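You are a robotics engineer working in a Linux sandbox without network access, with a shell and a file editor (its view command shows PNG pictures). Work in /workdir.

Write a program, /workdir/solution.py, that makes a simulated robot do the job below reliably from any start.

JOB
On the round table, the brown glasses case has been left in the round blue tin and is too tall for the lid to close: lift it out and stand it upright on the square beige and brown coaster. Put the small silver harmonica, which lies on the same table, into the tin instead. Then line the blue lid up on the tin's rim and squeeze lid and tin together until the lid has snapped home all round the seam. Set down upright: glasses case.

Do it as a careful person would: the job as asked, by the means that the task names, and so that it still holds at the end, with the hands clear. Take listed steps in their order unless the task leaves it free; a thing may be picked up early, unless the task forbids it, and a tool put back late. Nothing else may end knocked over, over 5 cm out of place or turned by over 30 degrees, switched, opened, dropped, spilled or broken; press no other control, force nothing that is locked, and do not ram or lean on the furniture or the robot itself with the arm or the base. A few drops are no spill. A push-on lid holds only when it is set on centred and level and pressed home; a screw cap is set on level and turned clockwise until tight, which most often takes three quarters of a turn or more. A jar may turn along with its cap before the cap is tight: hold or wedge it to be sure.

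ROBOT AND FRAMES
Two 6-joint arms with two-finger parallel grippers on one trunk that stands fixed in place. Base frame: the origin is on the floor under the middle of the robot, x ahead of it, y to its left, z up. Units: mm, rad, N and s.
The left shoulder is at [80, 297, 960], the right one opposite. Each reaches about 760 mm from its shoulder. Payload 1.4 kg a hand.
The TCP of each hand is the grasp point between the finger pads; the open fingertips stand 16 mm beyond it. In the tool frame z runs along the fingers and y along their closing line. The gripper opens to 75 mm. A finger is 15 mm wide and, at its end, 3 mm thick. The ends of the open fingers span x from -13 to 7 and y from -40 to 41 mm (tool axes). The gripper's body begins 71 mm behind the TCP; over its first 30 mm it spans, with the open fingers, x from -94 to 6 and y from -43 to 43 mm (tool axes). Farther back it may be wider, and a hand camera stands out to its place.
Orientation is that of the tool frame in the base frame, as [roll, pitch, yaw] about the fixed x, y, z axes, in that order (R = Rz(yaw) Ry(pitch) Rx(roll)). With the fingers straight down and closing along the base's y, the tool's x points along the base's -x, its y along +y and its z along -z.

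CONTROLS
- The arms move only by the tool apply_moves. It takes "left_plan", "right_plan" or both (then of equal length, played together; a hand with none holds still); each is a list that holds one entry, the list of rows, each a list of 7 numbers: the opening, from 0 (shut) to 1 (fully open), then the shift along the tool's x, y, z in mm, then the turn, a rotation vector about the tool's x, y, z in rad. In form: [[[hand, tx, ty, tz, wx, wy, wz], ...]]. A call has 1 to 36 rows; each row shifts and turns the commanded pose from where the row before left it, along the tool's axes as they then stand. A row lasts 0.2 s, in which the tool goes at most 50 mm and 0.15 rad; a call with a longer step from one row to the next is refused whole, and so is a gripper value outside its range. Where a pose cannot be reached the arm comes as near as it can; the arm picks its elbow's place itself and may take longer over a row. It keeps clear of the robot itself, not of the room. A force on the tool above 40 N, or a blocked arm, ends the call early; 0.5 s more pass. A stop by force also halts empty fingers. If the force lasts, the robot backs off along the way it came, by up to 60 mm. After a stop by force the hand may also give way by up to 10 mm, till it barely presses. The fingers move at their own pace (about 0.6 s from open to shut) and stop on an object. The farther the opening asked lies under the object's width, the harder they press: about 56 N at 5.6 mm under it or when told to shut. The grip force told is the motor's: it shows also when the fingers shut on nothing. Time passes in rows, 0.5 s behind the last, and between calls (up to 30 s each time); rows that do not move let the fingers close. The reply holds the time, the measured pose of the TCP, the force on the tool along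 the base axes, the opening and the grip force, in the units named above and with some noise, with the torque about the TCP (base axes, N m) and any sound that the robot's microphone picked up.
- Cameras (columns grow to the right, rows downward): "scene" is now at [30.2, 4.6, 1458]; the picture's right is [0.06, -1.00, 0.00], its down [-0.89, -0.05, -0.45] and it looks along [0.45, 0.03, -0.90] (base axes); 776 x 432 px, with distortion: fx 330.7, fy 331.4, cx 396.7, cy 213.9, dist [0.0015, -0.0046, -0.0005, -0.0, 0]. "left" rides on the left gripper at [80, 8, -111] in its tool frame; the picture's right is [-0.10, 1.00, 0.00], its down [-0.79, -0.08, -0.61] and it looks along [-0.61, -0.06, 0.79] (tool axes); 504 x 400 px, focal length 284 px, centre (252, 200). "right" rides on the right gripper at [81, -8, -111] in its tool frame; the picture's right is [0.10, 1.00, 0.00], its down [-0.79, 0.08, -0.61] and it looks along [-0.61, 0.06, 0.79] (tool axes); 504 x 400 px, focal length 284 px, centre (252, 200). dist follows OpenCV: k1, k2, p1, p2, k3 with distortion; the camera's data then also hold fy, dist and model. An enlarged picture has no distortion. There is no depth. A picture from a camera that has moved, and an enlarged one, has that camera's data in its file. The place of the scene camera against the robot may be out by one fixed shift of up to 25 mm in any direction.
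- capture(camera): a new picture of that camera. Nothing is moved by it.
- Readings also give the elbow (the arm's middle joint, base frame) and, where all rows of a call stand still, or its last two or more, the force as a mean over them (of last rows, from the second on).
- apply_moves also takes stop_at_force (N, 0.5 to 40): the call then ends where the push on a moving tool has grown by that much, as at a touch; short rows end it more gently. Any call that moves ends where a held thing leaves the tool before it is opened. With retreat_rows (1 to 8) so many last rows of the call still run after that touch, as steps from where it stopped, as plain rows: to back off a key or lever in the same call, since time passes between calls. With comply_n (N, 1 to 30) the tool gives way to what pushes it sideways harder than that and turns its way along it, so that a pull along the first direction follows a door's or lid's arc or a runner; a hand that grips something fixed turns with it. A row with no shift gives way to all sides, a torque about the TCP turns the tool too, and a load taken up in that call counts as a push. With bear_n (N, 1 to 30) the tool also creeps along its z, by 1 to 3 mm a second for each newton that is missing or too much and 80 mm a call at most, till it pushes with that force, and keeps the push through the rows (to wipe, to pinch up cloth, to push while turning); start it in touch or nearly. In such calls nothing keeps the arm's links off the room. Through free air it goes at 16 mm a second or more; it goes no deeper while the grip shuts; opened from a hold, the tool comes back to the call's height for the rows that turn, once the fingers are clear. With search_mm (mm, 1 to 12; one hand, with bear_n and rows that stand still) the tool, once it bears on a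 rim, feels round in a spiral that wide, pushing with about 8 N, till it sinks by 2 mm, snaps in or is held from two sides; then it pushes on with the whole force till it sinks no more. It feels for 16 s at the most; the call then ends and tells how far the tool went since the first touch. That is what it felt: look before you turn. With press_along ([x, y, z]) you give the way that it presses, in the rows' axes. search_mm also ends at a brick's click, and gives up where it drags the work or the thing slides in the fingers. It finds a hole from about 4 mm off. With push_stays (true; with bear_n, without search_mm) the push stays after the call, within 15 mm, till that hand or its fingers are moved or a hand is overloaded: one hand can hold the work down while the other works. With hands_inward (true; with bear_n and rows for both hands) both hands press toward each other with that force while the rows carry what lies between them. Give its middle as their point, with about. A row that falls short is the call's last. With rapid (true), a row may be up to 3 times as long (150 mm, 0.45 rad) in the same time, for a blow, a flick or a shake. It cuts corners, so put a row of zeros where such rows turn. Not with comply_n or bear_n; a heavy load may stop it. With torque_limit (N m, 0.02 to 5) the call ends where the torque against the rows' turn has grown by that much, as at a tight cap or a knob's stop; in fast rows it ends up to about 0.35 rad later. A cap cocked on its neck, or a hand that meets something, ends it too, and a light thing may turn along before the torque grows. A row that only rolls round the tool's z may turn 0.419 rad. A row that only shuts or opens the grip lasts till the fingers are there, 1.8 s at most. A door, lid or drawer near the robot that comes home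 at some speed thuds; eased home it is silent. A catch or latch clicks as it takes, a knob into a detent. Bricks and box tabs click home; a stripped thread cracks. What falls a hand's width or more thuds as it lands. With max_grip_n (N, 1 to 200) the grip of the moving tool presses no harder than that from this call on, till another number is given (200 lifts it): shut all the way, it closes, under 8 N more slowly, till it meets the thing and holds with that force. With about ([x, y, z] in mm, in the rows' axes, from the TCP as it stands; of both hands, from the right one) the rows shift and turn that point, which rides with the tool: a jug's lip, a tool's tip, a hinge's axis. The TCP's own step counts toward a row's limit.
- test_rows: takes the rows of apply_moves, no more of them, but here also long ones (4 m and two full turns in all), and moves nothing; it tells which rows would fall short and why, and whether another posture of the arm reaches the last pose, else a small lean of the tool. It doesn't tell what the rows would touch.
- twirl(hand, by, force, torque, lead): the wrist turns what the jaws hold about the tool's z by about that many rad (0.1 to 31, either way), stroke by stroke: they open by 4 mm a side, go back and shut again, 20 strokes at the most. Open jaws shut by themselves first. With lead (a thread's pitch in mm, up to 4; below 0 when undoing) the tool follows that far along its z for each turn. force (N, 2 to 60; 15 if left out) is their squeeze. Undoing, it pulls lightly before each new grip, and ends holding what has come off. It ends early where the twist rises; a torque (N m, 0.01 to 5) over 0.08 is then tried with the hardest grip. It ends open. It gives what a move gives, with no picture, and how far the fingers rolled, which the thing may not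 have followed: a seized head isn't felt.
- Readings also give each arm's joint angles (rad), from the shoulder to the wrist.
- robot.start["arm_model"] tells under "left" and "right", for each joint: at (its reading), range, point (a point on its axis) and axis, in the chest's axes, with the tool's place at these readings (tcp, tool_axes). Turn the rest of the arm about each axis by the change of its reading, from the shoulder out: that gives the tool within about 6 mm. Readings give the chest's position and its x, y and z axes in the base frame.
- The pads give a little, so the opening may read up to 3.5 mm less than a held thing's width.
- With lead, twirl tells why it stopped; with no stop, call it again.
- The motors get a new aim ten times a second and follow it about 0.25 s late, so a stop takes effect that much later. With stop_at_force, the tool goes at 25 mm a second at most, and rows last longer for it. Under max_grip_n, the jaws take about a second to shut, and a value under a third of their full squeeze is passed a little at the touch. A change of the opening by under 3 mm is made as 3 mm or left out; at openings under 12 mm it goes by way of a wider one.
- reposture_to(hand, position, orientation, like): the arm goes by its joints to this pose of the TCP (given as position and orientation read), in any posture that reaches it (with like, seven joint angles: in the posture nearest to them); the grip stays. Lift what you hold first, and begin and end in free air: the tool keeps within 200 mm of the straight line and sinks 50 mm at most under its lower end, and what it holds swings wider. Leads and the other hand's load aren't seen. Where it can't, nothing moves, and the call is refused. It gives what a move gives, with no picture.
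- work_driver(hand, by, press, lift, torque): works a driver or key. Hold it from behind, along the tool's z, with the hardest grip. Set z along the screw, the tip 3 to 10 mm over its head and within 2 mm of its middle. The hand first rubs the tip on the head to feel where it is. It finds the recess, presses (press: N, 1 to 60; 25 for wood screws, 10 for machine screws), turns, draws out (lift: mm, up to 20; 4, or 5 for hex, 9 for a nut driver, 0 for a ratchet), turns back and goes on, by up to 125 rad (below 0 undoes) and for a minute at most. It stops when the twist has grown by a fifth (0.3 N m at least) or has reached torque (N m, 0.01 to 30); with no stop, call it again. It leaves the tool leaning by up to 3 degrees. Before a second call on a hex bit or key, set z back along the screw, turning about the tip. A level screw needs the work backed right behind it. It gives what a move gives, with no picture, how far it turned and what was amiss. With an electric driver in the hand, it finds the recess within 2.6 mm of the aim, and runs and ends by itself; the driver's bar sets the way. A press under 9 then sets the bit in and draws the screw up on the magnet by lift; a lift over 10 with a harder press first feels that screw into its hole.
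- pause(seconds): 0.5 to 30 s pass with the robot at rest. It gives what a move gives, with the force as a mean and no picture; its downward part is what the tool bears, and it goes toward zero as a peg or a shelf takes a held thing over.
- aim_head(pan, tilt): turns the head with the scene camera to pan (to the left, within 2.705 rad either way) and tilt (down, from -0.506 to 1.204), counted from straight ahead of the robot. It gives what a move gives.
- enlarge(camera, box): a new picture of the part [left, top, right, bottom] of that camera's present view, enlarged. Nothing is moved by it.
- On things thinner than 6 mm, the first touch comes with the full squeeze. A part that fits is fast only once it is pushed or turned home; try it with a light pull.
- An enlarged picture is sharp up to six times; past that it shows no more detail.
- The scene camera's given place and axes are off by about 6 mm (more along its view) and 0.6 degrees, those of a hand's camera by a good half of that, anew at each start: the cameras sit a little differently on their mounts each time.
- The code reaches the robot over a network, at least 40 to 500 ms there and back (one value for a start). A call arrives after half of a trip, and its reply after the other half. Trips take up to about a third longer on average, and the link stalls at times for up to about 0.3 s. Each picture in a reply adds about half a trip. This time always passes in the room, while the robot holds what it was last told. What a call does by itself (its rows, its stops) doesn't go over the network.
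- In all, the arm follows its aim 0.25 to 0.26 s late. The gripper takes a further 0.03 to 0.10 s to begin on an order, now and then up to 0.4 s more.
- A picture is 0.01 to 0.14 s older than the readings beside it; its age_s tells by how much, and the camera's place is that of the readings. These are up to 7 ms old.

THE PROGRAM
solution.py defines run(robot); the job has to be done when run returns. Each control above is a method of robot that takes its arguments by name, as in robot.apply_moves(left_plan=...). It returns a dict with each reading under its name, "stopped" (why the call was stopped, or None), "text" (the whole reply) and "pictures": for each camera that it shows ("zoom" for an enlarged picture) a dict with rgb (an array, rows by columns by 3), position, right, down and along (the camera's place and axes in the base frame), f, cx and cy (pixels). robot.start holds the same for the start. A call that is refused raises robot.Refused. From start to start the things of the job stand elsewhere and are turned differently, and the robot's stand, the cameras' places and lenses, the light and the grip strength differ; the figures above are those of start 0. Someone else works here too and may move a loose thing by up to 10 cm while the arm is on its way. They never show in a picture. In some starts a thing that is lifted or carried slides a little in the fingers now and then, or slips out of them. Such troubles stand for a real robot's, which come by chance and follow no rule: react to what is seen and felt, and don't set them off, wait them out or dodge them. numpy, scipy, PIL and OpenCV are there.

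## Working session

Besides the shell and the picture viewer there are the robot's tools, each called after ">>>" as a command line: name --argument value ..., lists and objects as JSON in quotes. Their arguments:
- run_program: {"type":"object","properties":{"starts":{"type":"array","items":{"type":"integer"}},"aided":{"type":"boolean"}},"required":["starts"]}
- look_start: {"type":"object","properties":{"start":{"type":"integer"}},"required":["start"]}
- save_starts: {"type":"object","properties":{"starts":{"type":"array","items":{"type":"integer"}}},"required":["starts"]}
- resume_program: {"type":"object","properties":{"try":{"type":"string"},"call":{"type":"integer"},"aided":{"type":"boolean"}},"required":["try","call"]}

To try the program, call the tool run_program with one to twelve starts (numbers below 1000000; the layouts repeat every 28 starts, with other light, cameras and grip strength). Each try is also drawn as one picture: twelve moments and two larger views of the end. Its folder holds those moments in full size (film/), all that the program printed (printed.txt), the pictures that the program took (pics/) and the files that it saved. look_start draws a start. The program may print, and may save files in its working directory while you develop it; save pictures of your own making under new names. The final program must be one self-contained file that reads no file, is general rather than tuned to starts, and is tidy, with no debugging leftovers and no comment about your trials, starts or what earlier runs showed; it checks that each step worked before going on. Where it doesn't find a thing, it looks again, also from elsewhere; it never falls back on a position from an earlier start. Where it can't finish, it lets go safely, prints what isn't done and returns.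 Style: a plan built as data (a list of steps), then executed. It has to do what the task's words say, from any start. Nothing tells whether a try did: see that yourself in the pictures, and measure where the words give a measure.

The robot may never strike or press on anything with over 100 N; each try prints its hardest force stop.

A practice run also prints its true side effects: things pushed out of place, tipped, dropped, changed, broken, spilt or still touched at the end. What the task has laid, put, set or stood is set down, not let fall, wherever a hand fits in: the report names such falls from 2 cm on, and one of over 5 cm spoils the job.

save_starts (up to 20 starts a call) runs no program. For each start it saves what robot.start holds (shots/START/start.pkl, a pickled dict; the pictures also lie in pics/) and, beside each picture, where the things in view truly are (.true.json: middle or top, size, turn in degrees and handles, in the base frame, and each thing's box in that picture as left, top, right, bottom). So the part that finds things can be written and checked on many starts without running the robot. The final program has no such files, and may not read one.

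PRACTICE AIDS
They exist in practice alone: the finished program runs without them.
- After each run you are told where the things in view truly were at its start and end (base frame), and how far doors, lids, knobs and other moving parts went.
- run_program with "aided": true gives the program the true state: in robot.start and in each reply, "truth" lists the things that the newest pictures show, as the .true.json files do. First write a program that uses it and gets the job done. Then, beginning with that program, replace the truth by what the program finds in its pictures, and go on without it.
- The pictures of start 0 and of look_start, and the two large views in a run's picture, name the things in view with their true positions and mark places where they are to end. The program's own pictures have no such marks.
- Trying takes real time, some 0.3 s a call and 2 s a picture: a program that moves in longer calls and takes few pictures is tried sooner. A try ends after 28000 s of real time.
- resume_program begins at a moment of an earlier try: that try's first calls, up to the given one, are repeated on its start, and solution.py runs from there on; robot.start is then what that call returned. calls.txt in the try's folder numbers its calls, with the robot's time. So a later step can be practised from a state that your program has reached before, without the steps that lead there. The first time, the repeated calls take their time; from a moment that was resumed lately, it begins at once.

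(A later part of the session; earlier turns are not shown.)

View /workdir/pics/v.png

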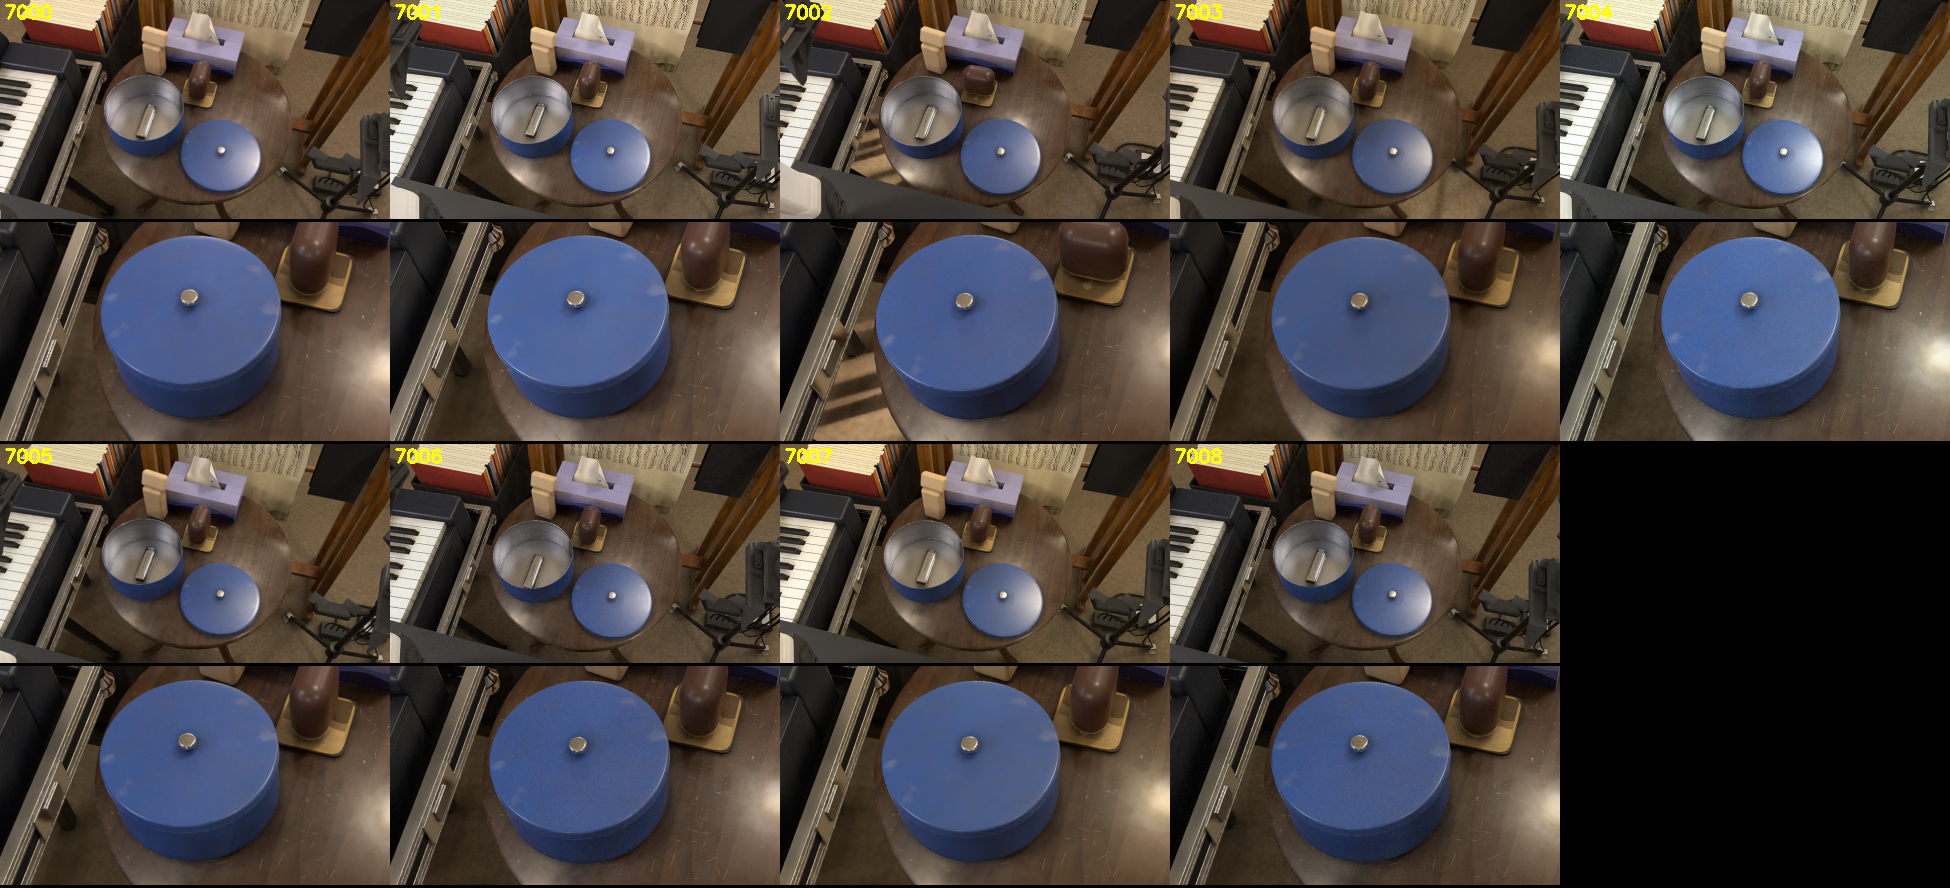

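>>> run_program --starts '[7009,7010,7011,7012,7013,7014,7015,7016,7017]'

```text
start 7009: the program ran to its end; ended at 299 s after 170 calls; force stops 0; side effects: none; picture: runs/028_start7009/film.png
truly, at the start (base frame, mm): glasses case middle [430.0, 230.0, 709.0], turned 90.0 degrees; coaster middle [565.0, 120.0, 662.0], turned 90.0 degrees; harmonica middle [534.0, -59.0, 670.0], turned 75.0 degrees; biscuit tin top [430.0, 230.0, 664.0], turned 90.0 degrees; biscuit tin middle [430.0, 230.0, 702.0], turned 90.0 degrees; controller piano seventh f key middle [335.0, 521.0, 758.0], slid to -0.0 (shut 0.0, open 10.0); controller piano seventh e key middle [315.0, 521.0, 758.0], slid to -0.0 (shut 0.0, open 10.0); controller piano seventh d key middle [290.0, 519.0, 758.0], slid to -0.0 (shut 0.0, open 10.0); controller piano seventh g key middle [360.0, 524.0, 758.0], slid to -0.0 (shut 0.0, open 10.0); controller piano seventh c key middle [264.0, 517.0, 758.0], slid to -0.0 (shut 0.0, open 10.0); controller piano seventh a key middle [385.0, 526.0, 758.0], slid to -0.0 (shut 0.0, open 10.0); controller piano sixth b key middle [245.0, 514.0, 758.0], slid to -0.0 (shut 0.0, open 10.0); controller piano seventh b key middle [410.0, 528.0, 758.0], slid to -0.0 (shut 0.0, open 10.0); controller piano sixth a key middle [220.0, 512.0, 758.0], slid to -0.0 (shut 0.0, open 10.0); controller piano seventh d sharp key middle [301.0, 554.0, 770.0], slid to -0.0 (shut 0.0, open 10.0); controller piano seventh f sharp key middle [343.0, 558.0, 770.0], slid to -0.0 (shut 0.0, open 10.0)
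truly, at the end (base frame, mm): glasses case middle [567.0, 120.0, 710.0], turned 179.0 degrees; coaster middle [565.0, 120.0, 662.0], turned 90.0 degrees; biscuit tin middle [430.0, 230.0, 702.0], turned 90.0 degrees; controller piano sixth b key middle [245.0, 514.0, 758.0], slid to -0.0 (shut 0.0, open 10.0); controller piano sixth a key middle [220.0, 512.0, 758.0], slid to -0.0 (shut 0.0, open 10.0); controller piano seventh c key middle [264.0, 517.0, 758.0], slid to -0.0 (shut 0.0, open 10.0); controller piano sixth a sharp key middle [231.0, 548.0, 770.0], slid to -0.0 (shut 0.0, open 10.0); controller piano sixth g key middle [195.0, 509.0, 758.0], slid to -0.0 (shut 0.0, open 10.0); controller piano sixth g sharp key middle [205.0, 545.0, 770.0], slid to -0.0 (shut 0.0, open 10.0); controller piano seventh c sharp key middle [273.0, 551.0, 770.0], slid to -0.0 (shut 0.0, open 10.0); controller piano seventh d key middle [290.0, 519.0, 758.0], slid to -0.0 (shut 0.0, open 10.0); controller piano sixth f sharp key middle [178.0, 543.0, 770.0], slid to -0.0 (shut 0.0, open 10.0); controller piano sixth f key middle [170.0, 507.0, 758.0], slid to -0.0 (shut 0.0, open 10.0); controller piano seventh d sharp key middle [301.0, 554.0, 770.0], slid to -0.0 (shut 0.0, open 10.0); controller piano seventh e key middle [315.0, 521.0, 758.0], slid to -0.0 (shut 0.0, open 10.0); controller piano seventh f key middle [335.0, 521.0, 758.0], slid to -0.0 (shut 0.0, open 10.0)
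truly, parts that move: controller piano seventh f key slides from 0 (shut) to 10 (open) mm: -0 at the start, -0 to -0 on the way, -0 at the end; controller piano seventh e key slides from 0 (shut) to 10 (open) mm: -0 at the start, -0 to -0 on the way, -0 at the end; controller piano seventh d key slides from 0 (shut) to 10 (open) mm: -0 at the start, -0 to -0 on the way, -0 at the end; controller piano seventh g key slides from 0 (shut) to 10 (open) mm: -0 at the start, -0 to -0 on the way, -0 at the end; controller piano seventh c key slides from 0 (shut) to 10 (open) mm: -0 at the start, -0 to -0 on the way, -0 at the end; controller piano seventh a key slides from 0 (shut) to 10 (open) mm: -0 at the start, -0 to -0 on the way, -0 at the end; controller piano sixth b key slides from 0 (shut) to 10 (open) mm: -0 at the start, -0 to -0 on the way, -0 at the end; controller piano seventh b key slides from 0 (shut) to 10 (open) mm: -0 at the start, -0 to -0 on the way, -0 at the end
Next: bring the harmonica within easy reach of the tin
Next: stand the glasses case on the coaster
Next: lay the harmonica in the tin
Trouble: the harmonica slipped out of the fingers
Next: lay the harmonica in the tin
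Next: line the lid up and press it home
Trouble: the lid slipped out of the fingers
Next: line the lid up and press it home
The job is done.

start 7010: the program ran to its end; ended at 400 s after 284 calls; force stops 0; side effects: none; picture: runs/028_start7010/film.png
truly, at the start (base frame, mm): glasses case middle [430.0, 230.0, 709.0], turned 90.0 degrees; coaster middle [565.0, 120.0, 662.0], turned 90.0 degrees; harmonica middle [549.0, -35.0, 670.0], turned -70.0 degrees; biscuit tin top [430.0, 230.0, 664.0], turned 90.0 degrees; biscuit tin middle [430.0, 230.0, 702.0], turned 90.0 degrees; controller piano seventh d key middle [290.0, 519.0, 758.0], slid to -0.0 (shut 0.0, open 10.0); controller piano seventh e key middle [315.0, 521.0, 758.0], slid to -0.0 (shut 0.0, open 10.0); controller piano seventh f key middle [335.0, 521.0, 758.0], slid to -0.0 (shut 0.0, open 10.0); controller piano seventh c key middle [264.0, 517.0, 758.0], slid to -0.0 (shut 0.0, open 10.0); controller piano sixth b key middle [245.0, 514.0, 758.0], slid to -0.0 (shut 0.0, open 10.0); controller piano seventh g key middle [360.0, 524.0, 758.0], slid to -0.0 (shut 0.0, open 10.0); controller piano sixth a key middle [220.0, 512.0, 758.0], slid to -0.0 (shut 0.0, open 10.0); controller piano seventh a key middle [385.0, 526.0, 758.0], slid to -0.0 (shut 0.0, open 10.0); controller piano sixth g key middle [195.0, 509.0, 758.0], slid to -0.0 (shut 0.0, open 10.0); controller piano seventh d sharp key middle [301.0, 554.0, 770.0], slid to -0.0 (shut 0.0, open 10.0); controller piano seventh c sharp key middle [273.0, 551.0, 770.0], slid to -0.0 (shut 0.0, open 10.0)
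truly, at the end (base frame, mm): glasses case middle [430.0, 230.0, 709.0], turned 90.0 degrees; coaster middle [565.0, 120.0, 662.0], turned 90.0 degrees; harmonica middle [613.0, -9.0, 670.0], turned -62.0 degrees; biscuit tin middle [430.0, 230.0, 702.0], turned 90.0 degrees; controller piano sixth b key middle [245.0, 514.0, 758.0], slid to -0.0 (shut 0.0, open 10.0); controller piano sixth a key middle [220.0, 512.0, 758.0], slid to -0.0 (shut 0.0, open 10.0); controller piano seventh c key middle [264.0, 517.0, 758.0], slid to -0.0 (shut 0.0, open 10.0); controller piano sixth a sharp key middle [231.0, 548.0, 770.0], slid to -0.0 (shut 0.0, open 10.0); controller piano sixth g key middle [195.0, 509.0, 758.0], slid to -0.0 (shut 0.0, open 10.0); controller piano seventh d key middle [290.0, 519.0, 758.0], slid to -0.0 (shut 0.0, open 10.0); controller piano seventh c sharp key middle [273.0, 551.0, 770.0], slid to -0.0 (shut 0.0, open 10.0); controller piano sixth g sharp key middle [205.0, 545.0, 770.0], slid to -0.0 (shut 0.0, open 10.0); controller piano sixth f key middle [170.0, 507.0, 758.0], slid to -0.0 (shut 0.0, open 10.0); controller piano sixth f sharp key middle [178.0, 543.0, 770.0], slid to -0.0 (shut 0.0, open 10.0); controller piano seventh d sharp key middle [301.0, 554.0, 770.0], slid to -0.0 (shut 0.0, open 10.0); controller piano seventh e key middle [315.0, 521.0, 758.0], slid to -0.0 (shut 0.0, open 10.0)
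truly, parts that move: controller piano seventh d key slides from 0 (shut) to 10 (open) mm: -0 at the start, -0 to -0 on the way, -0 at the end; controller piano seventh e key slides from 0 (shut) to 10 (open) mm: -0 at the start, -0 to -0 on the way, -0 at the end; controller piano seventh f key slides from 0 (shut) to 10 (open) mm: -0 at the start, -0 to -0 on the way, -0 at the end; controller piano seventh c key slides from 0 (shut) to 10 (open) mm: -0 at the start, -0 to -0 on the way, -0 at the end; controller piano sixth b key slides from 0 (shut) to 10 (open) mm: -0 at the start, -0 to -0 on the way, -0 at the end; controller piano seventh g key slides from 0 (shut) to 10 (open) mm: -0 at the start, -0 to -0 on the way, -0 at the end; controller piano sixth a key slides from 0 (shut) to 10 (open) mm: -0 at the start, -0 to -0 on the way, -0 at the end; controller piano seventh a key slides from 0 (shut) to 10 (open) mm: -0 at the start, -0 to -0 on the way, -0 at the end
Next: bring the harmonica within easy reach of the tin
Trouble: the lid is not where it was
Next: bring the harmonica within easy reach of the tin
Trouble: the left hand does not get to the harmonica
Next: bring the harmonica within easy reach of the tin
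Trouble: the left hand does not get to the harmonica
Next: bring the harmonica within easy reach of the tin
Trouble: the harmonica is not where it was
Next: bring the harmonica within easy reach of the tin
Trouble: the harmonica is not where it was
Next: bring the harmonica within easy reach of the tin
Trouble: the left hand does not get to the harmonica
Next: bring the harmonica within easy reach of the tin
Trouble: the left hand does not get to the harmonica
Next: bring the harmonica within easy reach of the tin
Trouble: the harmonica is not where it was
Next: bring the harmonica within easy reach of the tin
Trouble: the left hand does not get to the harmonica
Next: bring the harmonica within easy reach of the tin
Trouble: there is no way to move the harmonica
Next: bring the harmonica within easy reach of the tin
Trouble: there is no way to move the harmonica
Next: bring the harmonica within easy reach of the tin
Trouble: there is no way to move the harmonica
Next: bring the harmonica within easy reach of the tin
Trouble: there is no way to move the harmonica
Next: bring the harmonica within easy reach of the tin
Trouble: there is no way to move the harmonica
Next: bring the harmonica within easy reach of the tin
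Trouble: there is no way to move the harmonica
Next: bring the harmonica within easy reach of the tin
Trouble: there is no way to move the harmonica
Next: bring the harmonica within easy reach of the tin
Trouble: there is no way to move the harmonica
Next: bring the harmonica within easy reach of the tin
Trouble: there is no way to move the harmonica
Next: bring the harmonica within easy reach of the tin
Trouble: there is no way to move the harmonica
Next: bring the harmonica within easy reach of the tin
Trouble: there is no way to move the harmonica
Not done: bring the harmonica within easy reach of the tin; stand the glasses case on the coaster; lay the harmonica in the tin; line the lid up and press it home

start 7011: the program ran to its end; ended at 283 s after 174 calls; force stops 0; side effects: none; picture: runs/028_start7011/film.png
truly, at the start (base frame, mm): glasses case middle [380.0, 280.0, 709.0], turned 90.0 degrees; coaster middle [515.0, 170.0, 662.0], turned 90.0 degrees; harmonica middle [588.0, -6.0, 670.0], turned 157.0 degrees; biscuit tin top [380.0, 280.0, 664.0], turned 90.0 degrees; biscuit tin middle [380.0, 280.0, 702.0], turned 90.0 degrees; lid middle [340.0, 70.0, 677.0], turned 90.0 degrees; controller piano seventh c key middle [214.0, 567.0, 758.0], slid to -0.0 (shut 0.0, open 10.0); controller piano seventh d key middle [240.0, 569.0, 758.0], slid to -0.0 (shut 0.0, open 10.0); controller piano sixth b key middle [195.0, 564.0, 758.0], slid to -0.0 (shut 0.0, open 10.0); controller piano seventh e key middle [265.0, 571.0, 758.0], slid to -0.0 (shut 0.0, open 10.0); controller piano seventh f key middle [284.0, 571.0, 758.0], slid to -0.0 (shut 0.0, open 10.0); controller piano sixth a key middle [170.0, 562.0, 758.0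], slid to -0.0 (shut 0.0, open 10.0); controller piano seventh g key middle [310.0, 574.0, 758.0], slid to -0.0 (shut 0.0, open 10.0); controller piano sixth g key middle [145.0, 559.0, 758.0], slid to -0.0 (shut 0.0, open 10.0); controller piano seventh a key middle [335.0, 576.0, 758.0], slid to -0.0 (shut 0.0, open 10.0); controller piano seventh c sharp key middle [223.0, 601.0, 770.0], slid to -0.0 (shut 0.0, open 10.0)
truly, at the end (base frame, mm): glasses case middle [514.0, 169.0, 710.0], turned -90.0 degrees; coaster middle [515.0, 170.0, 662.0], turned 90.0 degrees; biscuit tin middle [380.0, 280.0, 702.0], turned 90.0 degrees; mixer gain knob middle [425.0, -413.0, 896.0], turned to 108.0 degrees (shut 0.0, open 270.0); mixer spare plug middle [470.0, -407.0, 945.0], turned 60.0 degrees; controller piano seventh d key middle [240.0, 569.0, 758.0], slid to -0.0 (shut 0.0, open 10.0); controller piano seventh c key middle [214.0, 567.0, 758.0], slid to -0.0 (shut 0.0, open 10.0); controller piano seventh e key middle [265.0, 571.0, 758.0], slid to -0.0 (shut 0.0, open 10.0); controller piano sixth b key middle [195.0, 564.0, 758.0], slid to -0.0 (shut 0.0, open 10.0); controller piano seventh f key middle [284.0, 571.0, 758.0], slid to -0.0 (shut 0.0, open 10.0); mixer mic plug middle [455.0, -432.0, 945.0], turned 60.0 degrees; controller piano sixth a key middle [170.0, 562.0, 758.0], slid to -0.0 (shut 0.0, open 10.0); controller piano seventh g key middle [310.0, 574.0, 758.0], slid to -0.0 (shut 0.0, open 10.0); controller piano seventh c sharp key middle [223.0, 601.0, 770.0], slid to -0.0 (shut 0.0, open 10.0); controller piano seventh d sharp key middle [251.0, 604.0, 770.0], slid to -0.0 (shut 0.0, open 10.0); controller piano sixth a sharp key middle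 [181.0, 598.0, 770.0], slid to -0.0 (shut 0.0, open 10.0)
truly, parts that move: controller piano seventh c key slides from 0 (shut) to 10 (open) mm: -0 at the start, -0 to -0 on the way, -0 at the end; controller piano seventh d key slides from 0 (shut) to 10 (open) mm: -0 at the start, -0 to -0 on the way, -0 at the end; controller piano sixth b key slides from 0 (shut) to 10 (open) mm: -0 at the start, -0 to -0 on the way, -0 at the end; controller piano seventh e key slides from 0 (shut) to 10 (open) mm: -0 at the start, -0 to -0 on the way, -0 at the end; controller piano seventh f key slides from 0 (shut) to 10 (open) mm: -0 at the start, -0 to -0 on the way, -0 at the end; controller piano sixth a key slides from 0 (shut) to 10 (open) mm: -0 at the start, -0 to -0 on the way, -0 at the end; controller piano seventh g key slides from 0 (shut) to 10 (open) mm: -0 at the start, -0 to -0 on the way, -0 at the end; controller piano sixth g key slides from 0 (shut) to 10 (open) mm: -0 at the start, -0 to -0 on the way, -0 at the end
Next: stand the glasses case on the coaster
Next: lay the harmonica in the tin
Trouble: the tin is not where it was
Next: bring the harmonica within easy reach of the tin
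Next: lay the harmonica in the tin
Next: line the lid up and press it home
The job is done.

start 7012: the program ran to its end; ended at 207 s after 147 calls; force stops 0; side effects: none; picture: runs/028_start7012/film.png
truly, at the start (base frame, mm): glasses case middle [480.0, 230.0, 709.0], turned 90.0 degrees; coaster middle [615.0, 120.0, 662.0], turned 90.0 degrees; harmonica middle [590.0, -28.0, 670.0], turned -86.0 degrees; biscuit tin top [480.0, 230.0, 664.0], turned 90.0 degrees; biscuit tin middle [480.0, 230.0, 702.0], turned 90.0 degrees; lid middle [440.0, 20.0, 677.0], turned 90.0 degrees; controller piano sixth b key middle [295.0, 514.0, 758.0], slid to -0.0 (shut 0.0, open 10.0); controller piano sixth a key middle [270.0, 512.0, 758.0], slid to -0.0 (shut 0.0, open 10.0); controller piano seventh c key middle [314.0, 517.0, 758.0], slid to -0.0 (shut 0.0, open 10.0); controller piano sixth g key middle [245.0, 509.0, 758.0], slid to -0.0 (shut 0.0, open 10.0); controller piano seventh d key middle [340.0, 519.0, 758.0], slid to -0.0 (shut 0.0, open 10.0); controller piano sixth f key middle [220.0, 507.0, 758.0], slid to -0.0 (shut 0.0, open 10.0); controller piano seventh e key middle [365.0, 521.0, 758.0], slid to -0.0 (shut 0.0, open 10.0); controller piano sixth e key middle [201.0, 507.0, 758.0], slid to -0.0 (shut 0.0, open 10.0); controller piano seventh f key middle [385.0, 521.0, 758.0], slid to -0.0 (shut 0.0, open 10.0); controller piano sixth d key middle [175.0, 505.0, 758.0], slid to -0.0 (shut 0.0, open 10.0)
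truly, at the end (base frame, mm): glasses case middle [616.0, 118.0, 710.0], turned 180.0 degrees; coaster middle [615.0, 120.0, 662.0], turned 90.0 degrees; biscuit tin middle [480.0, 230.0, 702.0], turned 90.0 degrees; controller piano sixth g key middle [245.0, 509.0, 758.0], slid to -0.0 (shut 0.0, open 10.0); controller piano sixth f key middle [220.0, 507.0, 758.0], slid to -0.0 (shut 0.0, open 10.0); controller piano sixth a key middle [270.0, 512.0, 758.0], slid to -0.0 (shut 0.0, open 10.0); controller piano sixth e key middle [201.0, 507.0, 758.0], slid to -0.0 (shut 0.0, open 10.0); controller piano sixth f sharp key middle [228.0, 543.0, 770.0], slid to -0.0 (shut 0.0, open 10.0); controller piano sixth g sharp key middle [255.0, 545.0, 770.0], slid to -0.0 (shut 0.0, open 10.0); controller piano sixth b key middle [295.0, 514.0, 758.0], slid to -0.0 (shut 0.0, open 10.0); controller piano sixth a sharp key middle [281.0, 548.0, 770.0], slid to -0.0 (shut 0.0, open 10.0); controller piano sixth d sharp key middle [186.0, 539.0, 770.0], slid to -0.0 (shut 0.0, open 10.0); controller piano sixth d key middle [175.0, 505.0, 758.0], slid to -0.0 (shut 0.0, open 10.0); controller piano seventh c key middle [314.0, 517.0, 758.0], slid to -0.0 (shut 0.0, open 10.0); controller piano sixth c sharp key middle [159.0, 537.0, 770.0], slid to -0.0 (shut 0.0, open 10.0); controller piano seventh c sharp key middle [323.0, 552.0, 770.0], slid to -0.0 (shut 0.0, open 10.0)
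truly, parts that move: controller piano sixth b key slides from 0 (shut) to 10 (open) mm: -0 at the start, -0 to -0 on the way, -0 at the end; controller piano sixth a key slides from 0 (shut) to 10 (open) mm: -0 at the start, -0 to -0 on the way, -0 at the end; controller piano seventh c key slides from 0 (shut) to 10 (open) mm: -0 at the start, -0 to -0 on the way, -0 at the end; controller piano sixth g key slides from 0 (shut) to 10 (open) mm: -0 at the start, -0 to -0 on the way, -0 at the end; controller piano seventh d key slides from 0 (shut) to 10 (open) mm: -0 at the start, -0 to -0 on the way, -0 at the end; controller piano sixth f key slides from 0 (shut) to 10 (open) mm: -0 at the start, -0 to -0 on the way, -0 at the end; controller piano seventh e key slides from 0 (shut) to 10 (open) mm: -0 at the start, -0 to -0 on the way, -0 at the end; controller piano sixth e key slides from 0 (shut) to 10 (open) mm: -0 at the start, -0 to -0 on the way, -0 at the end
Next: bring the harmonica within easy reach of the tin
Next: stand the glasses case on the coaster
Next: lay the harmonica in the tin
Next: line the lid up and press it home
The job is done.

start 7013: the program ran to its end; ended at 232 s after 145 calls; force stops 0; side effects: none; picture: runs/028_start7013/film.png
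truly, at the start (base frame, mm): glasses case middle [480.0, 230.0, 709.0], turned 90.0 degrees; coaster middle [615.0, 120.0, 662.0], turned 90.0 degrees; harmonica middle [609.0, -67.0, 670.0], turned -9.0 degrees; biscuit tin top [480.0, 230.0, 664.0], turned 90.0 degrees; biscuit tin middle [480.0, 230.0, 702.0], turned 90.0 degrees; controller piano sixth b key middle [296.0, 514.0, 758.0], slid to -0.0 (shut 0.0, open 10.0); lid middle [440.0, 20.0, 677.0], turned 90.0 degrees; controller piano sixth a key middle [270.0, 511.0, 758.0], slid to -0.0 (shut 0.0, open 10.0); controller piano seventh c key middle [314.0, 516.0, 758.0], slid to -0.0 (shut 0.0, open 10.0); controller piano sixth g key middle [245.0, 509.0, 758.0], slid to -0.0 (shut 0.0, open 10.0); controller piano seventh d key middle [340.0, 519.0, 758.0], slid to -0.0 (shut 0.0, open 10.0); controller piano sixth f key middle [220.0, 507.0, 758.0], slid to -0.0 (shut 0.0, open 10.0); controller piano seventh e key middle [366.0, 521.0, 758.0], slid to -0.0 (shut 0.0, open 10.0); controller piano seventh f key middle [385.0, 521.0, 758.0], slid to -0.0 (shut 0.0, open 10.0); controller piano sixth e key middle [201.0, 507.0, 758.0], slid to -0.0 (shut 0.0, open 10.0); controller piano seventh g key middle [410.0, 524.0, 758.0], slid to -0.0 (shut 0.0, open 10.0)
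truly, at the end (base frame, mm): glasses case middle [619.0, 118.0, 710.0], turned 180.0 degrees; coaster middle [615.0, 120.0, 662.0], turned 90.0 degrees; biscuit tin middle [481.0, 230.0, 702.0], turned 90.0 degrees; controller piano sixth g key middle [245.0, 509.0, 758.0], slid to -0.0 (shut 0.0, open 10.0); controller piano sixth f key middle [220.0, 507.0, 758.0], slid to -0.0 (shut 0.0, open 10.0); controller piano sixth a key middle [270.0, 511.0, 758.0], slid to -0.0 (shut 0.0, open 10.0); controller piano sixth f sharp key middle [228.0, 543.0, 770.0], slid to -0.0 (shut 0.0, open 10.0); controller piano sixth g sharp key middle [255.0, 545.0, 770.0], slid to -0.0 (shut 0.0, open 10.0); controller piano sixth e key middle [201.0, 507.0, 758.0], slid to -0.0 (shut 0.0, open 10.0); controller piano sixth b key middle [296.0, 514.0, 758.0], slid to -0.0 (shut 0.0, open 10.0); controller piano sixth a sharp key middle [281.0, 548.0, 770.0], slid to -0.0 (shut 0.0, open 10.0); controller piano sixth d sharp key middle [186.0, 539.0, 770.0], slid to -0.0 (shut 0.0, open 10.0); controller piano sixth d key middle [176.0, 504.0, 758.0], slid to -0.0 (shut 0.0, open 10.0); controller piano seventh c key middle [314.0, 516.0, 758.0], slid to -0.0 (shut 0.0, open 10.0); controller piano sixth c sharp key middle [159.0, 537.0, 770.0], slid to -0.0 (shut 0.0, open 10.0); controller piano seventh c sharp key middle [323.0, 551.0, 770.0], slid to -0.0 (shut 0.0, open 10.0)
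truly, parts that move: controller piano sixth b key slides from 0 (shut) to 10 (open) mm: -0 at the start, -0 to -0 on the way, -0 at the end; controller piano sixth a key slides from 0 (shut) to 10 (open) mm: -0 at the start, -0 to -0 on the way, -0 at the end; controller piano seventh c key slides from 0 (shut) to 10 (open) mm: -0 at the start, -0 to -0 on the way, -0 at the end; controller piano sixth g key slides from 0 (shut) to 10 (open) mm: -0 at the start, -0 to -0 on the way, -0 at the end; controller piano seventh d key slides from 0 (shut) to 10 (open) mm: -0 at the start, -0 to -0 on the way, -0 at the end; controller piano sixth f key slides from 0 (shut) to 10 (open) mm: -0 at the start, -0 to -0 on the way, -0 at the end; controller piano seventh e key slides from 0 (shut) to 10 (open) mm: -0 at the start, -0 to -0 on the way, -0 at the end; controller piano seventh f key slides from 0 (shut) to 10 (open) mm: -0 at the start, -0 to -0 on the way, -0 at the end
Next: bring the harmonica within easy reach of the tin
Next: stand the glasses case on the coaster
Next: lay the harmonica in the tin
Next: line the lid up and press it home
The job is done.

start 7014: the program ran to its end; ended at 213 s after 143 calls; force stops 0; side effects: none; picture: runs/028_start7014/film.png
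truly, at the start (base frame, mm): glasses case middle [380.0, 230.0, 709.0], turned 90.0 degrees; coaster middle [515.0, 120.0, 662.0], turned 90.0 degrees; harmonica middle [535.0, -25.0, 670.0], turned 69.0 degrees; biscuit tin top [380.0, 230.0, 664.0], turned 90.0 degrees; biscuit tin middle [380.0, 230.0, 702.0], turned 90.0 degrees; controller piano seventh a key middle [335.0, 526.0, 758.0], slid to -0.0 (shut 0.0, open 10.0); controller piano seventh g key middle [310.0, 524.0, 758.0], slid to -0.0 (shut 0.0, open 10.0); controller piano seventh b key middle [360.0, 528.0, 758.0], slid to -0.0 (shut 0.0, open 10.0); controller piano seventh f key middle [285.0, 521.0, 758.0], slid to -0.0 (shut 0.0, open 10.0); lid middle [340.0, 20.0, 677.0], turned 90.0 degrees; controller piano seventh e key middle [265.0, 521.0, 758.0], slid to -0.0 (shut 0.0, open 10.0); controller piano eighth c key middle [380.0, 539.0, 758.0], slid to -0.0 (shut 0.0, open 10.0); controller piano seventh d key middle [240.0, 519.0, 758.0], slid to -0.0 (shut 0.0, open 10.0); controller piano seventh g sharp key middle [319.0, 560.0, 770.0], slid to -0.0 (shut 0.0, open 10.0); controller piano seventh a sharp key middle [346.0, 562.0, 770.0], slid to -0.0 (shut 0.0, open 10.0); controller piano seventh f sharp key middle [293.0, 558.0, 770.0], slid to -0.0 (shut 0.0, open 10.0)
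truly, at the end (base frame, mm): glasses case middle [517.0, 120.0, 710.0], turned 90.0 degrees; coaster middle [515.0, 120.0, 662.0], turned 90.0 degrees; biscuit tin middle [380.0, 230.0, 702.0], turned 90.0 degrees; controller piano seventh d key middle [240.0, 519.0, 758.0], slid to -0.0 (shut 0.0, open 10.0); controller piano seventh e key middle [265.0, 521.0, 758.0], slid to -0.0 (shut 0.0, open 10.0); controller piano seventh c key middle [214.0, 517.0, 758.0], slid to -0.0 (shut 0.0, open 10.0); mixer main knob middle [471.0, -383.0, 896.0], turned to 162.0 degrees (shut 0.0, open 270.0); controller piano seventh f key middle [285.0, 521.0, 758.0], slid to -0.0 (shut 0.0, open 10.0); controller piano sixth b key middle [195.0, 514.0, 758.0], slid to -0.0 (shut 0.0, open 10.0); controller piano seventh d sharp key middle [251.0, 554.0, 770.0], slid to -0.0 (shut 0.0, open 10.0); controller piano seventh c sharp key middle [223.0, 551.0, 770.0], slid to -0.0 (shut 0.0, open 10.0); controller piano seventh g key middle [310.0, 524.0, 758.0], slid to -0.0 (shut 0.0, open 10.0); controller piano sixth a key middle [170.0, 512.0, 758.0], slid to -0.0 (shut 0.0, open 10.0); controller piano seventh f sharp key middle [293.0, 558.0, 770.0], slid to -0.0 (shut 0.0, open 10.0); controller piano sixth a sharp key middle [181.0, 548.0, 770.0], slid to -0.0 (shut 0.0, open 10.0); mixer keys level knob middle [448.0, -423.0, 896.0], turned to 162.0 degrees (shut 0.0, open 270.0)
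truly, parts that move: controller piano seventh a key slides from 0 (shut) to 10 (open) mm: -0 at the start, -0 to -0 on the way, -0 at the end; controller piano seventh g key slides from 0 (shut) to 10 (open) mm: -0 at the start, -0 to -0 on the way, -0 at the end; controller piano seventh b key slides from 0 (shut) to 10 (open) mm: -0 at the start, -0 to -0 on the way, -0 at the end; controller piano seventh f key slides from 0 (shut) to 10 (open) mm: -0 at the start, -0 to -0 on the way, -0 at the end; controller piano seventh e key slides from 0 (shut) to 10 (open) mm: -0 at the start, -0 to -0 on the way, -0 at the end; controller piano eighth c key slides from 0 (shut) to 10 (open) mm: -0 at the start, -0 to -0 on the way, -0 at the end; controller piano seventh d key slides from 0 (shut) to 10 (open) mm: -0 at the start, -0 to -0 on the way, -0 at the end; controller piano seventh g sharp key slides from 0 (shut) to 10 (open) mm: -0 at the start, -0 to -0 on the way, -0 at the end
Next: bring the harmonica within easy reach of the tin
Next: stand the glasses case on the coaster
Next: lay the harmonica in the tin
Next: line the lid up and press it home
The job is done.

start 7015: the program ran to its end; ended at 201 s after 143 calls; force stops 0; side effects: none; picture: runs/028_start7015/film.png
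truly, at the start (base frame, mm): glasses case middle [430.0, 230.0, 709.0], turned 90.0 degrees; coaster middle [565.0, 120.0, 662.0], turned 90.0 degrees; harmonica middle [580.0, -68.0, 670.0], turned 76.0 degrees; biscuit tin top [430.0, 230.0, 664.0], turned 90.0 degrees; biscuit tin middle [430.0, 230.0, 702.0], turned 90.0 degrees; controller piano sixth b key middle [245.0, 514.0, 758.0], slid to -0.0 (shut 0.0, open 10.0); controller piano seventh c key middle [264.0, 517.0, 758.0], slid to -0.0 (shut 0.0, open 10.0); controller piano sixth a key middle [220.0, 512.0, 758.0], slid to -0.0 (shut 0.0, open 10.0); controller piano seventh d key middle [290.0, 519.0, 758.0], slid to -0.0 (shut 0.0, open 10.0); controller piano sixth g key middle [195.0, 509.0, 758.0], slid to -0.0 (shut 0.0, open 10.0); controller piano seventh e key middle [315.0, 521.0, 758.0], slid to -0.0 (shut 0.0, open 10.0); lid middle [390.0, 20.0, 677.0], turned 90.0 degrees; controller piano seventh f key middle [335.0, 521.0, 758.0], slid to -0.0 (shut 0.0, open 10.0); controller piano sixth f key middle [170.0, 507.0, 758.0], slid to -0.0 (shut 0.0, open 10.0); controller piano seventh g key middle [360.0, 524.0, 758.0], slid to -0.0 (shut 0.0, open 10.0); controller piano sixth e key middle [151.0, 507.0, 758.0], slid to -0.0 (shut 0.0, open 10.0)
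truly, at the end (base frame, mm): glasses case middle [569.0, 118.0, 710.0], turned 180.0 degrees; coaster middle [565.0, 120.0, 662.0], turned 90.0 degrees; biscuit tin middle [430.0, 230.0, 702.0], turned 90.0 degrees; controller piano sixth b key middle [245.0, 514.0, 758.0], slid to -0.0 (shut 0.0, open 10.0); controller piano sixth a key middle [220.0, 512.0, 758.0], slid to -0.0 (shut 0.0, open 10.0); controller piano seventh c key middle [264.0, 517.0, 758.0], slid to -0.0 (shut 0.0, open 10.0); controller piano sixth g key middle [195.0, 509.0, 758.0], slid to -0.0 (shut 0.0, open 10.0); controller piano sixth a sharp key middle [231.0, 548.0, 770.0], slid to -0.0 (shut 0.0, open 10.0); controller piano seventh d key middle [290.0, 519.0, 758.0], slid to -0.0 (shut 0.0, open 10.0); controller piano sixth g sharp key middle [205.0, 545.0, 770.0], slid to -0.0 (shut 0.0, open 10.0); controller piano seventh c sharp key middle [273.0, 551.0, 770.0], slid to -0.0 (shut 0.0, open 10.0); controller piano sixth f key middle [170.0, 507.0, 758.0], slid to -0.0 (shut 0.0, open 10.0); controller piano seventh e key middle [315.0, 521.0, 758.0], slid to -0.0 (shut 0.0, open 10.0); controller piano sixth f sharp key middle [178.0, 543.0, 770.0], slid to -0.0 (shut 0.0, open 10.0); controller piano seventh d sharp key middle [301.0, 554.0, 770.0], slid to -0.0 (shut 0.0, open 10.0); controller piano seventh f key middle [335.0, 521.0, 758.0], slid to -0.0 (shut 0.0, open 10.0)
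truly, parts that move: controller piano sixth b key slides from 0 (shut) to 10 (open) mm: -0 at the start, -0 to -0 on the way, -0 at the end; controller piano seventh c key slides from 0 (shut) to 10 (open) mm: -0 at the start, -0 to -0 on the way, -0 at the end; controller piano sixth a key slides from 0 (shut) to 10 (open) mm: -0 at the start, -0 to -0 on the way, -0 at the end; controller piano seventh d key slides from 0 (shut) to 10 (open) mm: -0 at the start, -0 to -0 on the way, -0 at the end; controller piano sixth g key slides from 0 (shut) to 10 (open) mm: -0 at the start, -0 to -0 on the way, -0 at the end; controller piano seventh e key slides from 0 (shut) to 10 (open) mm: -0 at the start, -0 to -0 on the way, -0 at the end; controller piano seventh f key slides from 0 (shut) to 10 (open) mm: -0 at the start, -0 to -0 on the way, -0 at the end; controller piano sixth f key slides from 0 (shut) to 10 (open) mm: -0 at the start, -0 to -0 on the way, -0 at the end
Next: bring the harmonica within easy reach of the tin
Next: stand the glasses case on the coaster
Next: lay the harmonica in the tin
Next: line the lid up and press it home
The job is done.

start 7016: the program ran to its end; ended at 258 s after 180 calls; force stops 0; side effects: none; picture: runs/028_start7016/film.png
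truly, at the start (base frame, mm): glasses case middle [480.0, 230.0, 709.0], turned 90.0 degrees; coaster middle [615.0, 120.0, 662.0], turned 90.0 degrees; harmonica middle [618.0, -40.0, 670.0], turned -8.0 degrees; biscuit tin top [480.0, 230.0, 664.0], turned 90.0 degrees; biscuit tin middle [480.0, 230.0, 702.0], turned 90.0 degrees; controller piano seventh d key middle [340.0, 519.0, 758.0], slid to -0.0 (shut 0.0, open 10.0); controller piano seventh e key middle [365.0, 521.0, 758.0], slid to -0.0 (shut 0.0, open 10.0); controller piano seventh c key middle [314.0, 517.0, 758.0], slid to -0.0 (shut 0.0, open 10.0); controller piano seventh f key middle [385.0, 521.0, 758.0], slid to -0.0 (shut 0.0, open 10.0); controller piano sixth b key middle [295.0, 514.0, 758.0], slid to -0.0 (shut 0.0, open 10.0); controller piano seventh g key middle [410.0, 524.0, 758.0], slid to -0.0 (shut 0.0, open 10.0); controller piano sixth a key middle [270.0, 512.0, 758.0], slid to -0.0 (shut 0.0, open 10.0); controller piano seventh a key middle [435.0, 526.0, 758.0], slid to -0.0 (shut 0.0, open 10.0); controller piano sixth g key middle [245.0, 509.0, 758.0], slid to -0.0 (shut 0.0, open 10.0); controller piano seventh d sharp key middle [351.0, 554.0, 770.0], slid to -0.0 (shut 0.0, open 10.0); controller piano seventh c sharp key middle [323.0, 552.0, 770.0], slid to -0.0 (shut 0.0, open 10.0)
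truly, at the end (base frame, mm): glasses case middle [622.0, 119.0, 710.0], turned 180.0 degrees; coaster middle [615.0, 120.0, 662.0], turned 90.0 degrees; biscuit tin middle [480.0, 230.0, 702.0], turned 90.0 degrees; controller piano sixth g key middle [245.0, 509.0, 758.0], slid to -0.0 (shut 0.0, open 10.0); controller piano sixth f key middle [220.0, 507.0, 758.0], slid to -0.0 (shut 0.0, open 10.0); controller piano sixth a key middle [270.0, 512.0, 758.0], slid to -0.0 (shut 0.0, open 10.0); controller piano sixth f sharp key middle [228.0, 543.0, 770.0], slid to -0.0 (shut 0.0, open 10.0); controller piano sixth e key middle [201.0, 507.0, 758.0], slid to -0.0 (shut 0.0, open 10.0); controller piano sixth g sharp key middle [255.0, 545.0, 770.0], slid to -0.0 (shut 0.0, open 10.0); controller piano sixth b key middle [295.0, 514.0, 758.0], slid to -0.0 (shut 0.0, open 10.0); controller piano sixth a sharp key middle [281.0, 548.0, 770.0], slid to -0.0 (shut 0.0, open 10.0); controller piano sixth d sharp key middle [186.0, 539.0, 770.0], slid to -0.0 (shut 0.0, open 10.0); controller piano sixth d key middle [175.0, 505.0, 758.0], slid to -0.0 (shut 0.0, open 10.0); controller piano seventh c key middle [314.0, 517.0, 758.0], slid to -0.0 (shut 0.0, open 10.0); controller piano seventh c sharp key middle [323.0, 552.0, 770.0], slid to -0.0 (shut 0.0, open 10.0); controller piano seventh d key middle [340.0, 519.0, 758.0], slid to -0.0 (shut 0.0, open 10.0)
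truly, parts that move: controller piano seventh d key slides from 0 (shut) to 10 (open) mm: -0 at the start, -0 to -0 on the way, -0 at the end; controller piano seventh e key slides from 0 (shut) to 10 (open) mm: -0 at the start, -0 to -0 on the way, -0 at the end; controller piano seventh c key slides from 0 (shut) to 10 (open) mm: -0 at the start, -0 to -0 on the way, -0 at the end; controller piano seventh f key slides from 0 (shut) to 10 (open) mm: -0 at the start, -0 to -0 on the way, -0 at the end; controller piano sixth b key slides from 0 (shut) to 10 (open) mm: -0 at the start, -0 to -0 on the way, -0 at the end; controller piano seventh g key slides from 0 (shut) to 10 (open) mm: -0 at the start, -0 to -0 on the way, -0 at the end; controller piano sixth a key slides from 0 (shut) to 10 (open) mm: -0 at the start, -0 to -0 on the way, -0 at the end; controller piano seventh a key slides from 0 (shut) to 10 (open) mm: -0 at the start, -0 to -0 on the way, -0 at the end
Next: bring the harmonica within easy reach of the tin
Next: stand the glasses case on the coaster
Trouble: the case slipped out of the fingers
Next: stand the glasses case on the coaster
Next: lay the harmonica in the tin
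Next: line the lid up and press it home
Trouble: the lid slipped out of the fingers
Next: line the lid up and press it home
The job is done.

start 7017: the program ran to its end; ended at 173 s after 117 calls; force stops 0; side effects: none; picture: runs/028_start7017/film.png
truly, at the start (base frame, mm): glasses case middle [380.0, 280.0, 709.0], turned 90.0 degrees; coaster middle [515.0, 170.0, 662.0], turned 90.0 degrees; harmonica middle [550.0, 12.0, 670.0], turned 165.0 degrees; biscuit tin top [380.0, 280.0, 664.0], turned 90.0 degrees; biscuit tin middle [380.0, 280.0, 702.0], turned 90.0 degrees; lid middle [340.0, 70.0, 677.0], turned 90.0 degrees; controller piano seventh d key middle [240.0, 569.0, 758.0], slid to -0.0 (shut 0.0, open 10.0); controller piano seventh e key middle [266.0, 571.0, 758.0], slid to -0.0 (shut 0.0, open 10.0); controller piano seventh c key middle [214.0, 566.0, 758.0], slid to -0.0 (shut 0.0, open 10.0); controller piano seventh f key middle [285.0, 571.0, 758.0], slid to -0.0 (shut 0.0, open 10.0); controller piano sixth b key middle [196.0, 564.0, 758.0], slid to -0.0 (shut 0.0, open 10.0); controller piano seventh g key middle [310.0, 574.0, 758.0], slid to -0.0 (shut 0.0, open 10.0); controller piano sixth a key middle [170.0, 561.0, 758.0], slid to -0.0 (shut 0.0, open 10.0); controller piano seventh a key middle [335.0, 576.0, 758.0], slid to -0.0 (shut 0.0, open 10.0); controller piano sixth g key middle [145.0, 559.0, 758.0], slid to -0.0 (shut 0.0, open 10.0); controller piano seventh b key middle [360.0, 578.0, 758.0], slid to -0.0 (shut 0.0, open 10.0)
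truly, at the end (base frame, mm): glasses case middle [514.0, 171.0, 710.0], turned 90.0 degrees; coaster middle [515.0, 170.0, 662.0], turned 90.0 degrees; biscuit tin middle [380.0, 280.0, 702.0], turned 90.0 degrees; mixer gain knob middle [425.0, -413.0, 896.0], turned to 108.0 degrees (shut 0.0, open 270.0); mixer spare plug middle [470.0, -407.0, 945.0], turned 60.0 degrees; mixer out plug middle [524.0, -332.0, 941.0], turned 60.0 degrees; mixer mic plug middle [455.0, -433.0, 945.0], turned 60.0 degrees; controller piano seventh d key middle [240.0, 569.0, 758.0], slid to -0.0 (shut 0.0, open 10.0); controller piano seventh c key middle [214.0, 566.0, 758.0], slid to -0.0 (shut 0.0, open 10.0); controller piano seventh e key middle [266.0, 571.0, 758.0], slid to -0.0 (shut 0.0, open 10.0); controller piano sixth b key middle [196.0, 564.0, 758.0], slid to -0.0 (shut 0.0, open 10.0); controller piano seventh f key middle [285.0, 571.0, 758.0], slid to -0.0 (shut 0.0, open 10.0); controller piano sixth a key middle [170.0, 561.0, 758.0], slid to -0.0 (shut 0.0, open 10.0); controller piano seventh g key middle [310.0, 574.0, 758.0], slid to -0.0 (shut 0.0, open 10.0); controller piano seventh c sharp key middle [223.0, 601.0, 770.0], slid to -0.0 (shut 0.0, open 10.0); controller piano seventh d sharp key middle [251.0, 604.0, 770.0], slid to -0.0 (shut 0.0, open 10.0)
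truly, parts that move: controller piano seventh d key slides from 0 (shut) to 10 (open) mm: -0 at the start, -0 to -0 on the way, -0 at the end; controller piano seventh e key slides from 0 (shut) to 10 (open) mm: -0 at the start, -0 to -0 on the way, -0 at the end; controller piano seventh c key slides from 0 (shut) to 10 (open) mm: -0 at the start, -0 to -0 on the way, -0 at the end; controller piano seventh f key slides from 0 (shut) to 10 (open) mm: -0 at the start, -0 to -0 on the way, -0 at the end; controller piano sixth b key slides from 0 (shut) to 10 (open) mm: -0 at the start, -0 to -0 on the way, -0 at the end; controller piano seventh g key slides from 0 (shut) to 10 (open) mm: -0 at the start, -0 to -0 on the way, -0 at the end; controller piano sixth a key slides from 0 (shut) to 10 (open) mm: -0 at the start, -0 to -0 on the way, -0 at the end; controller piano seventh a key slides from 0 (shut) to 10 (open) mm: -0 at the start, -0 to -0 on the way, -0 at the end
Next: stand the glasses case on the coaster
Next: lay the harmonica in the tin
Next: line the lid up and press it home
The job is done.
```

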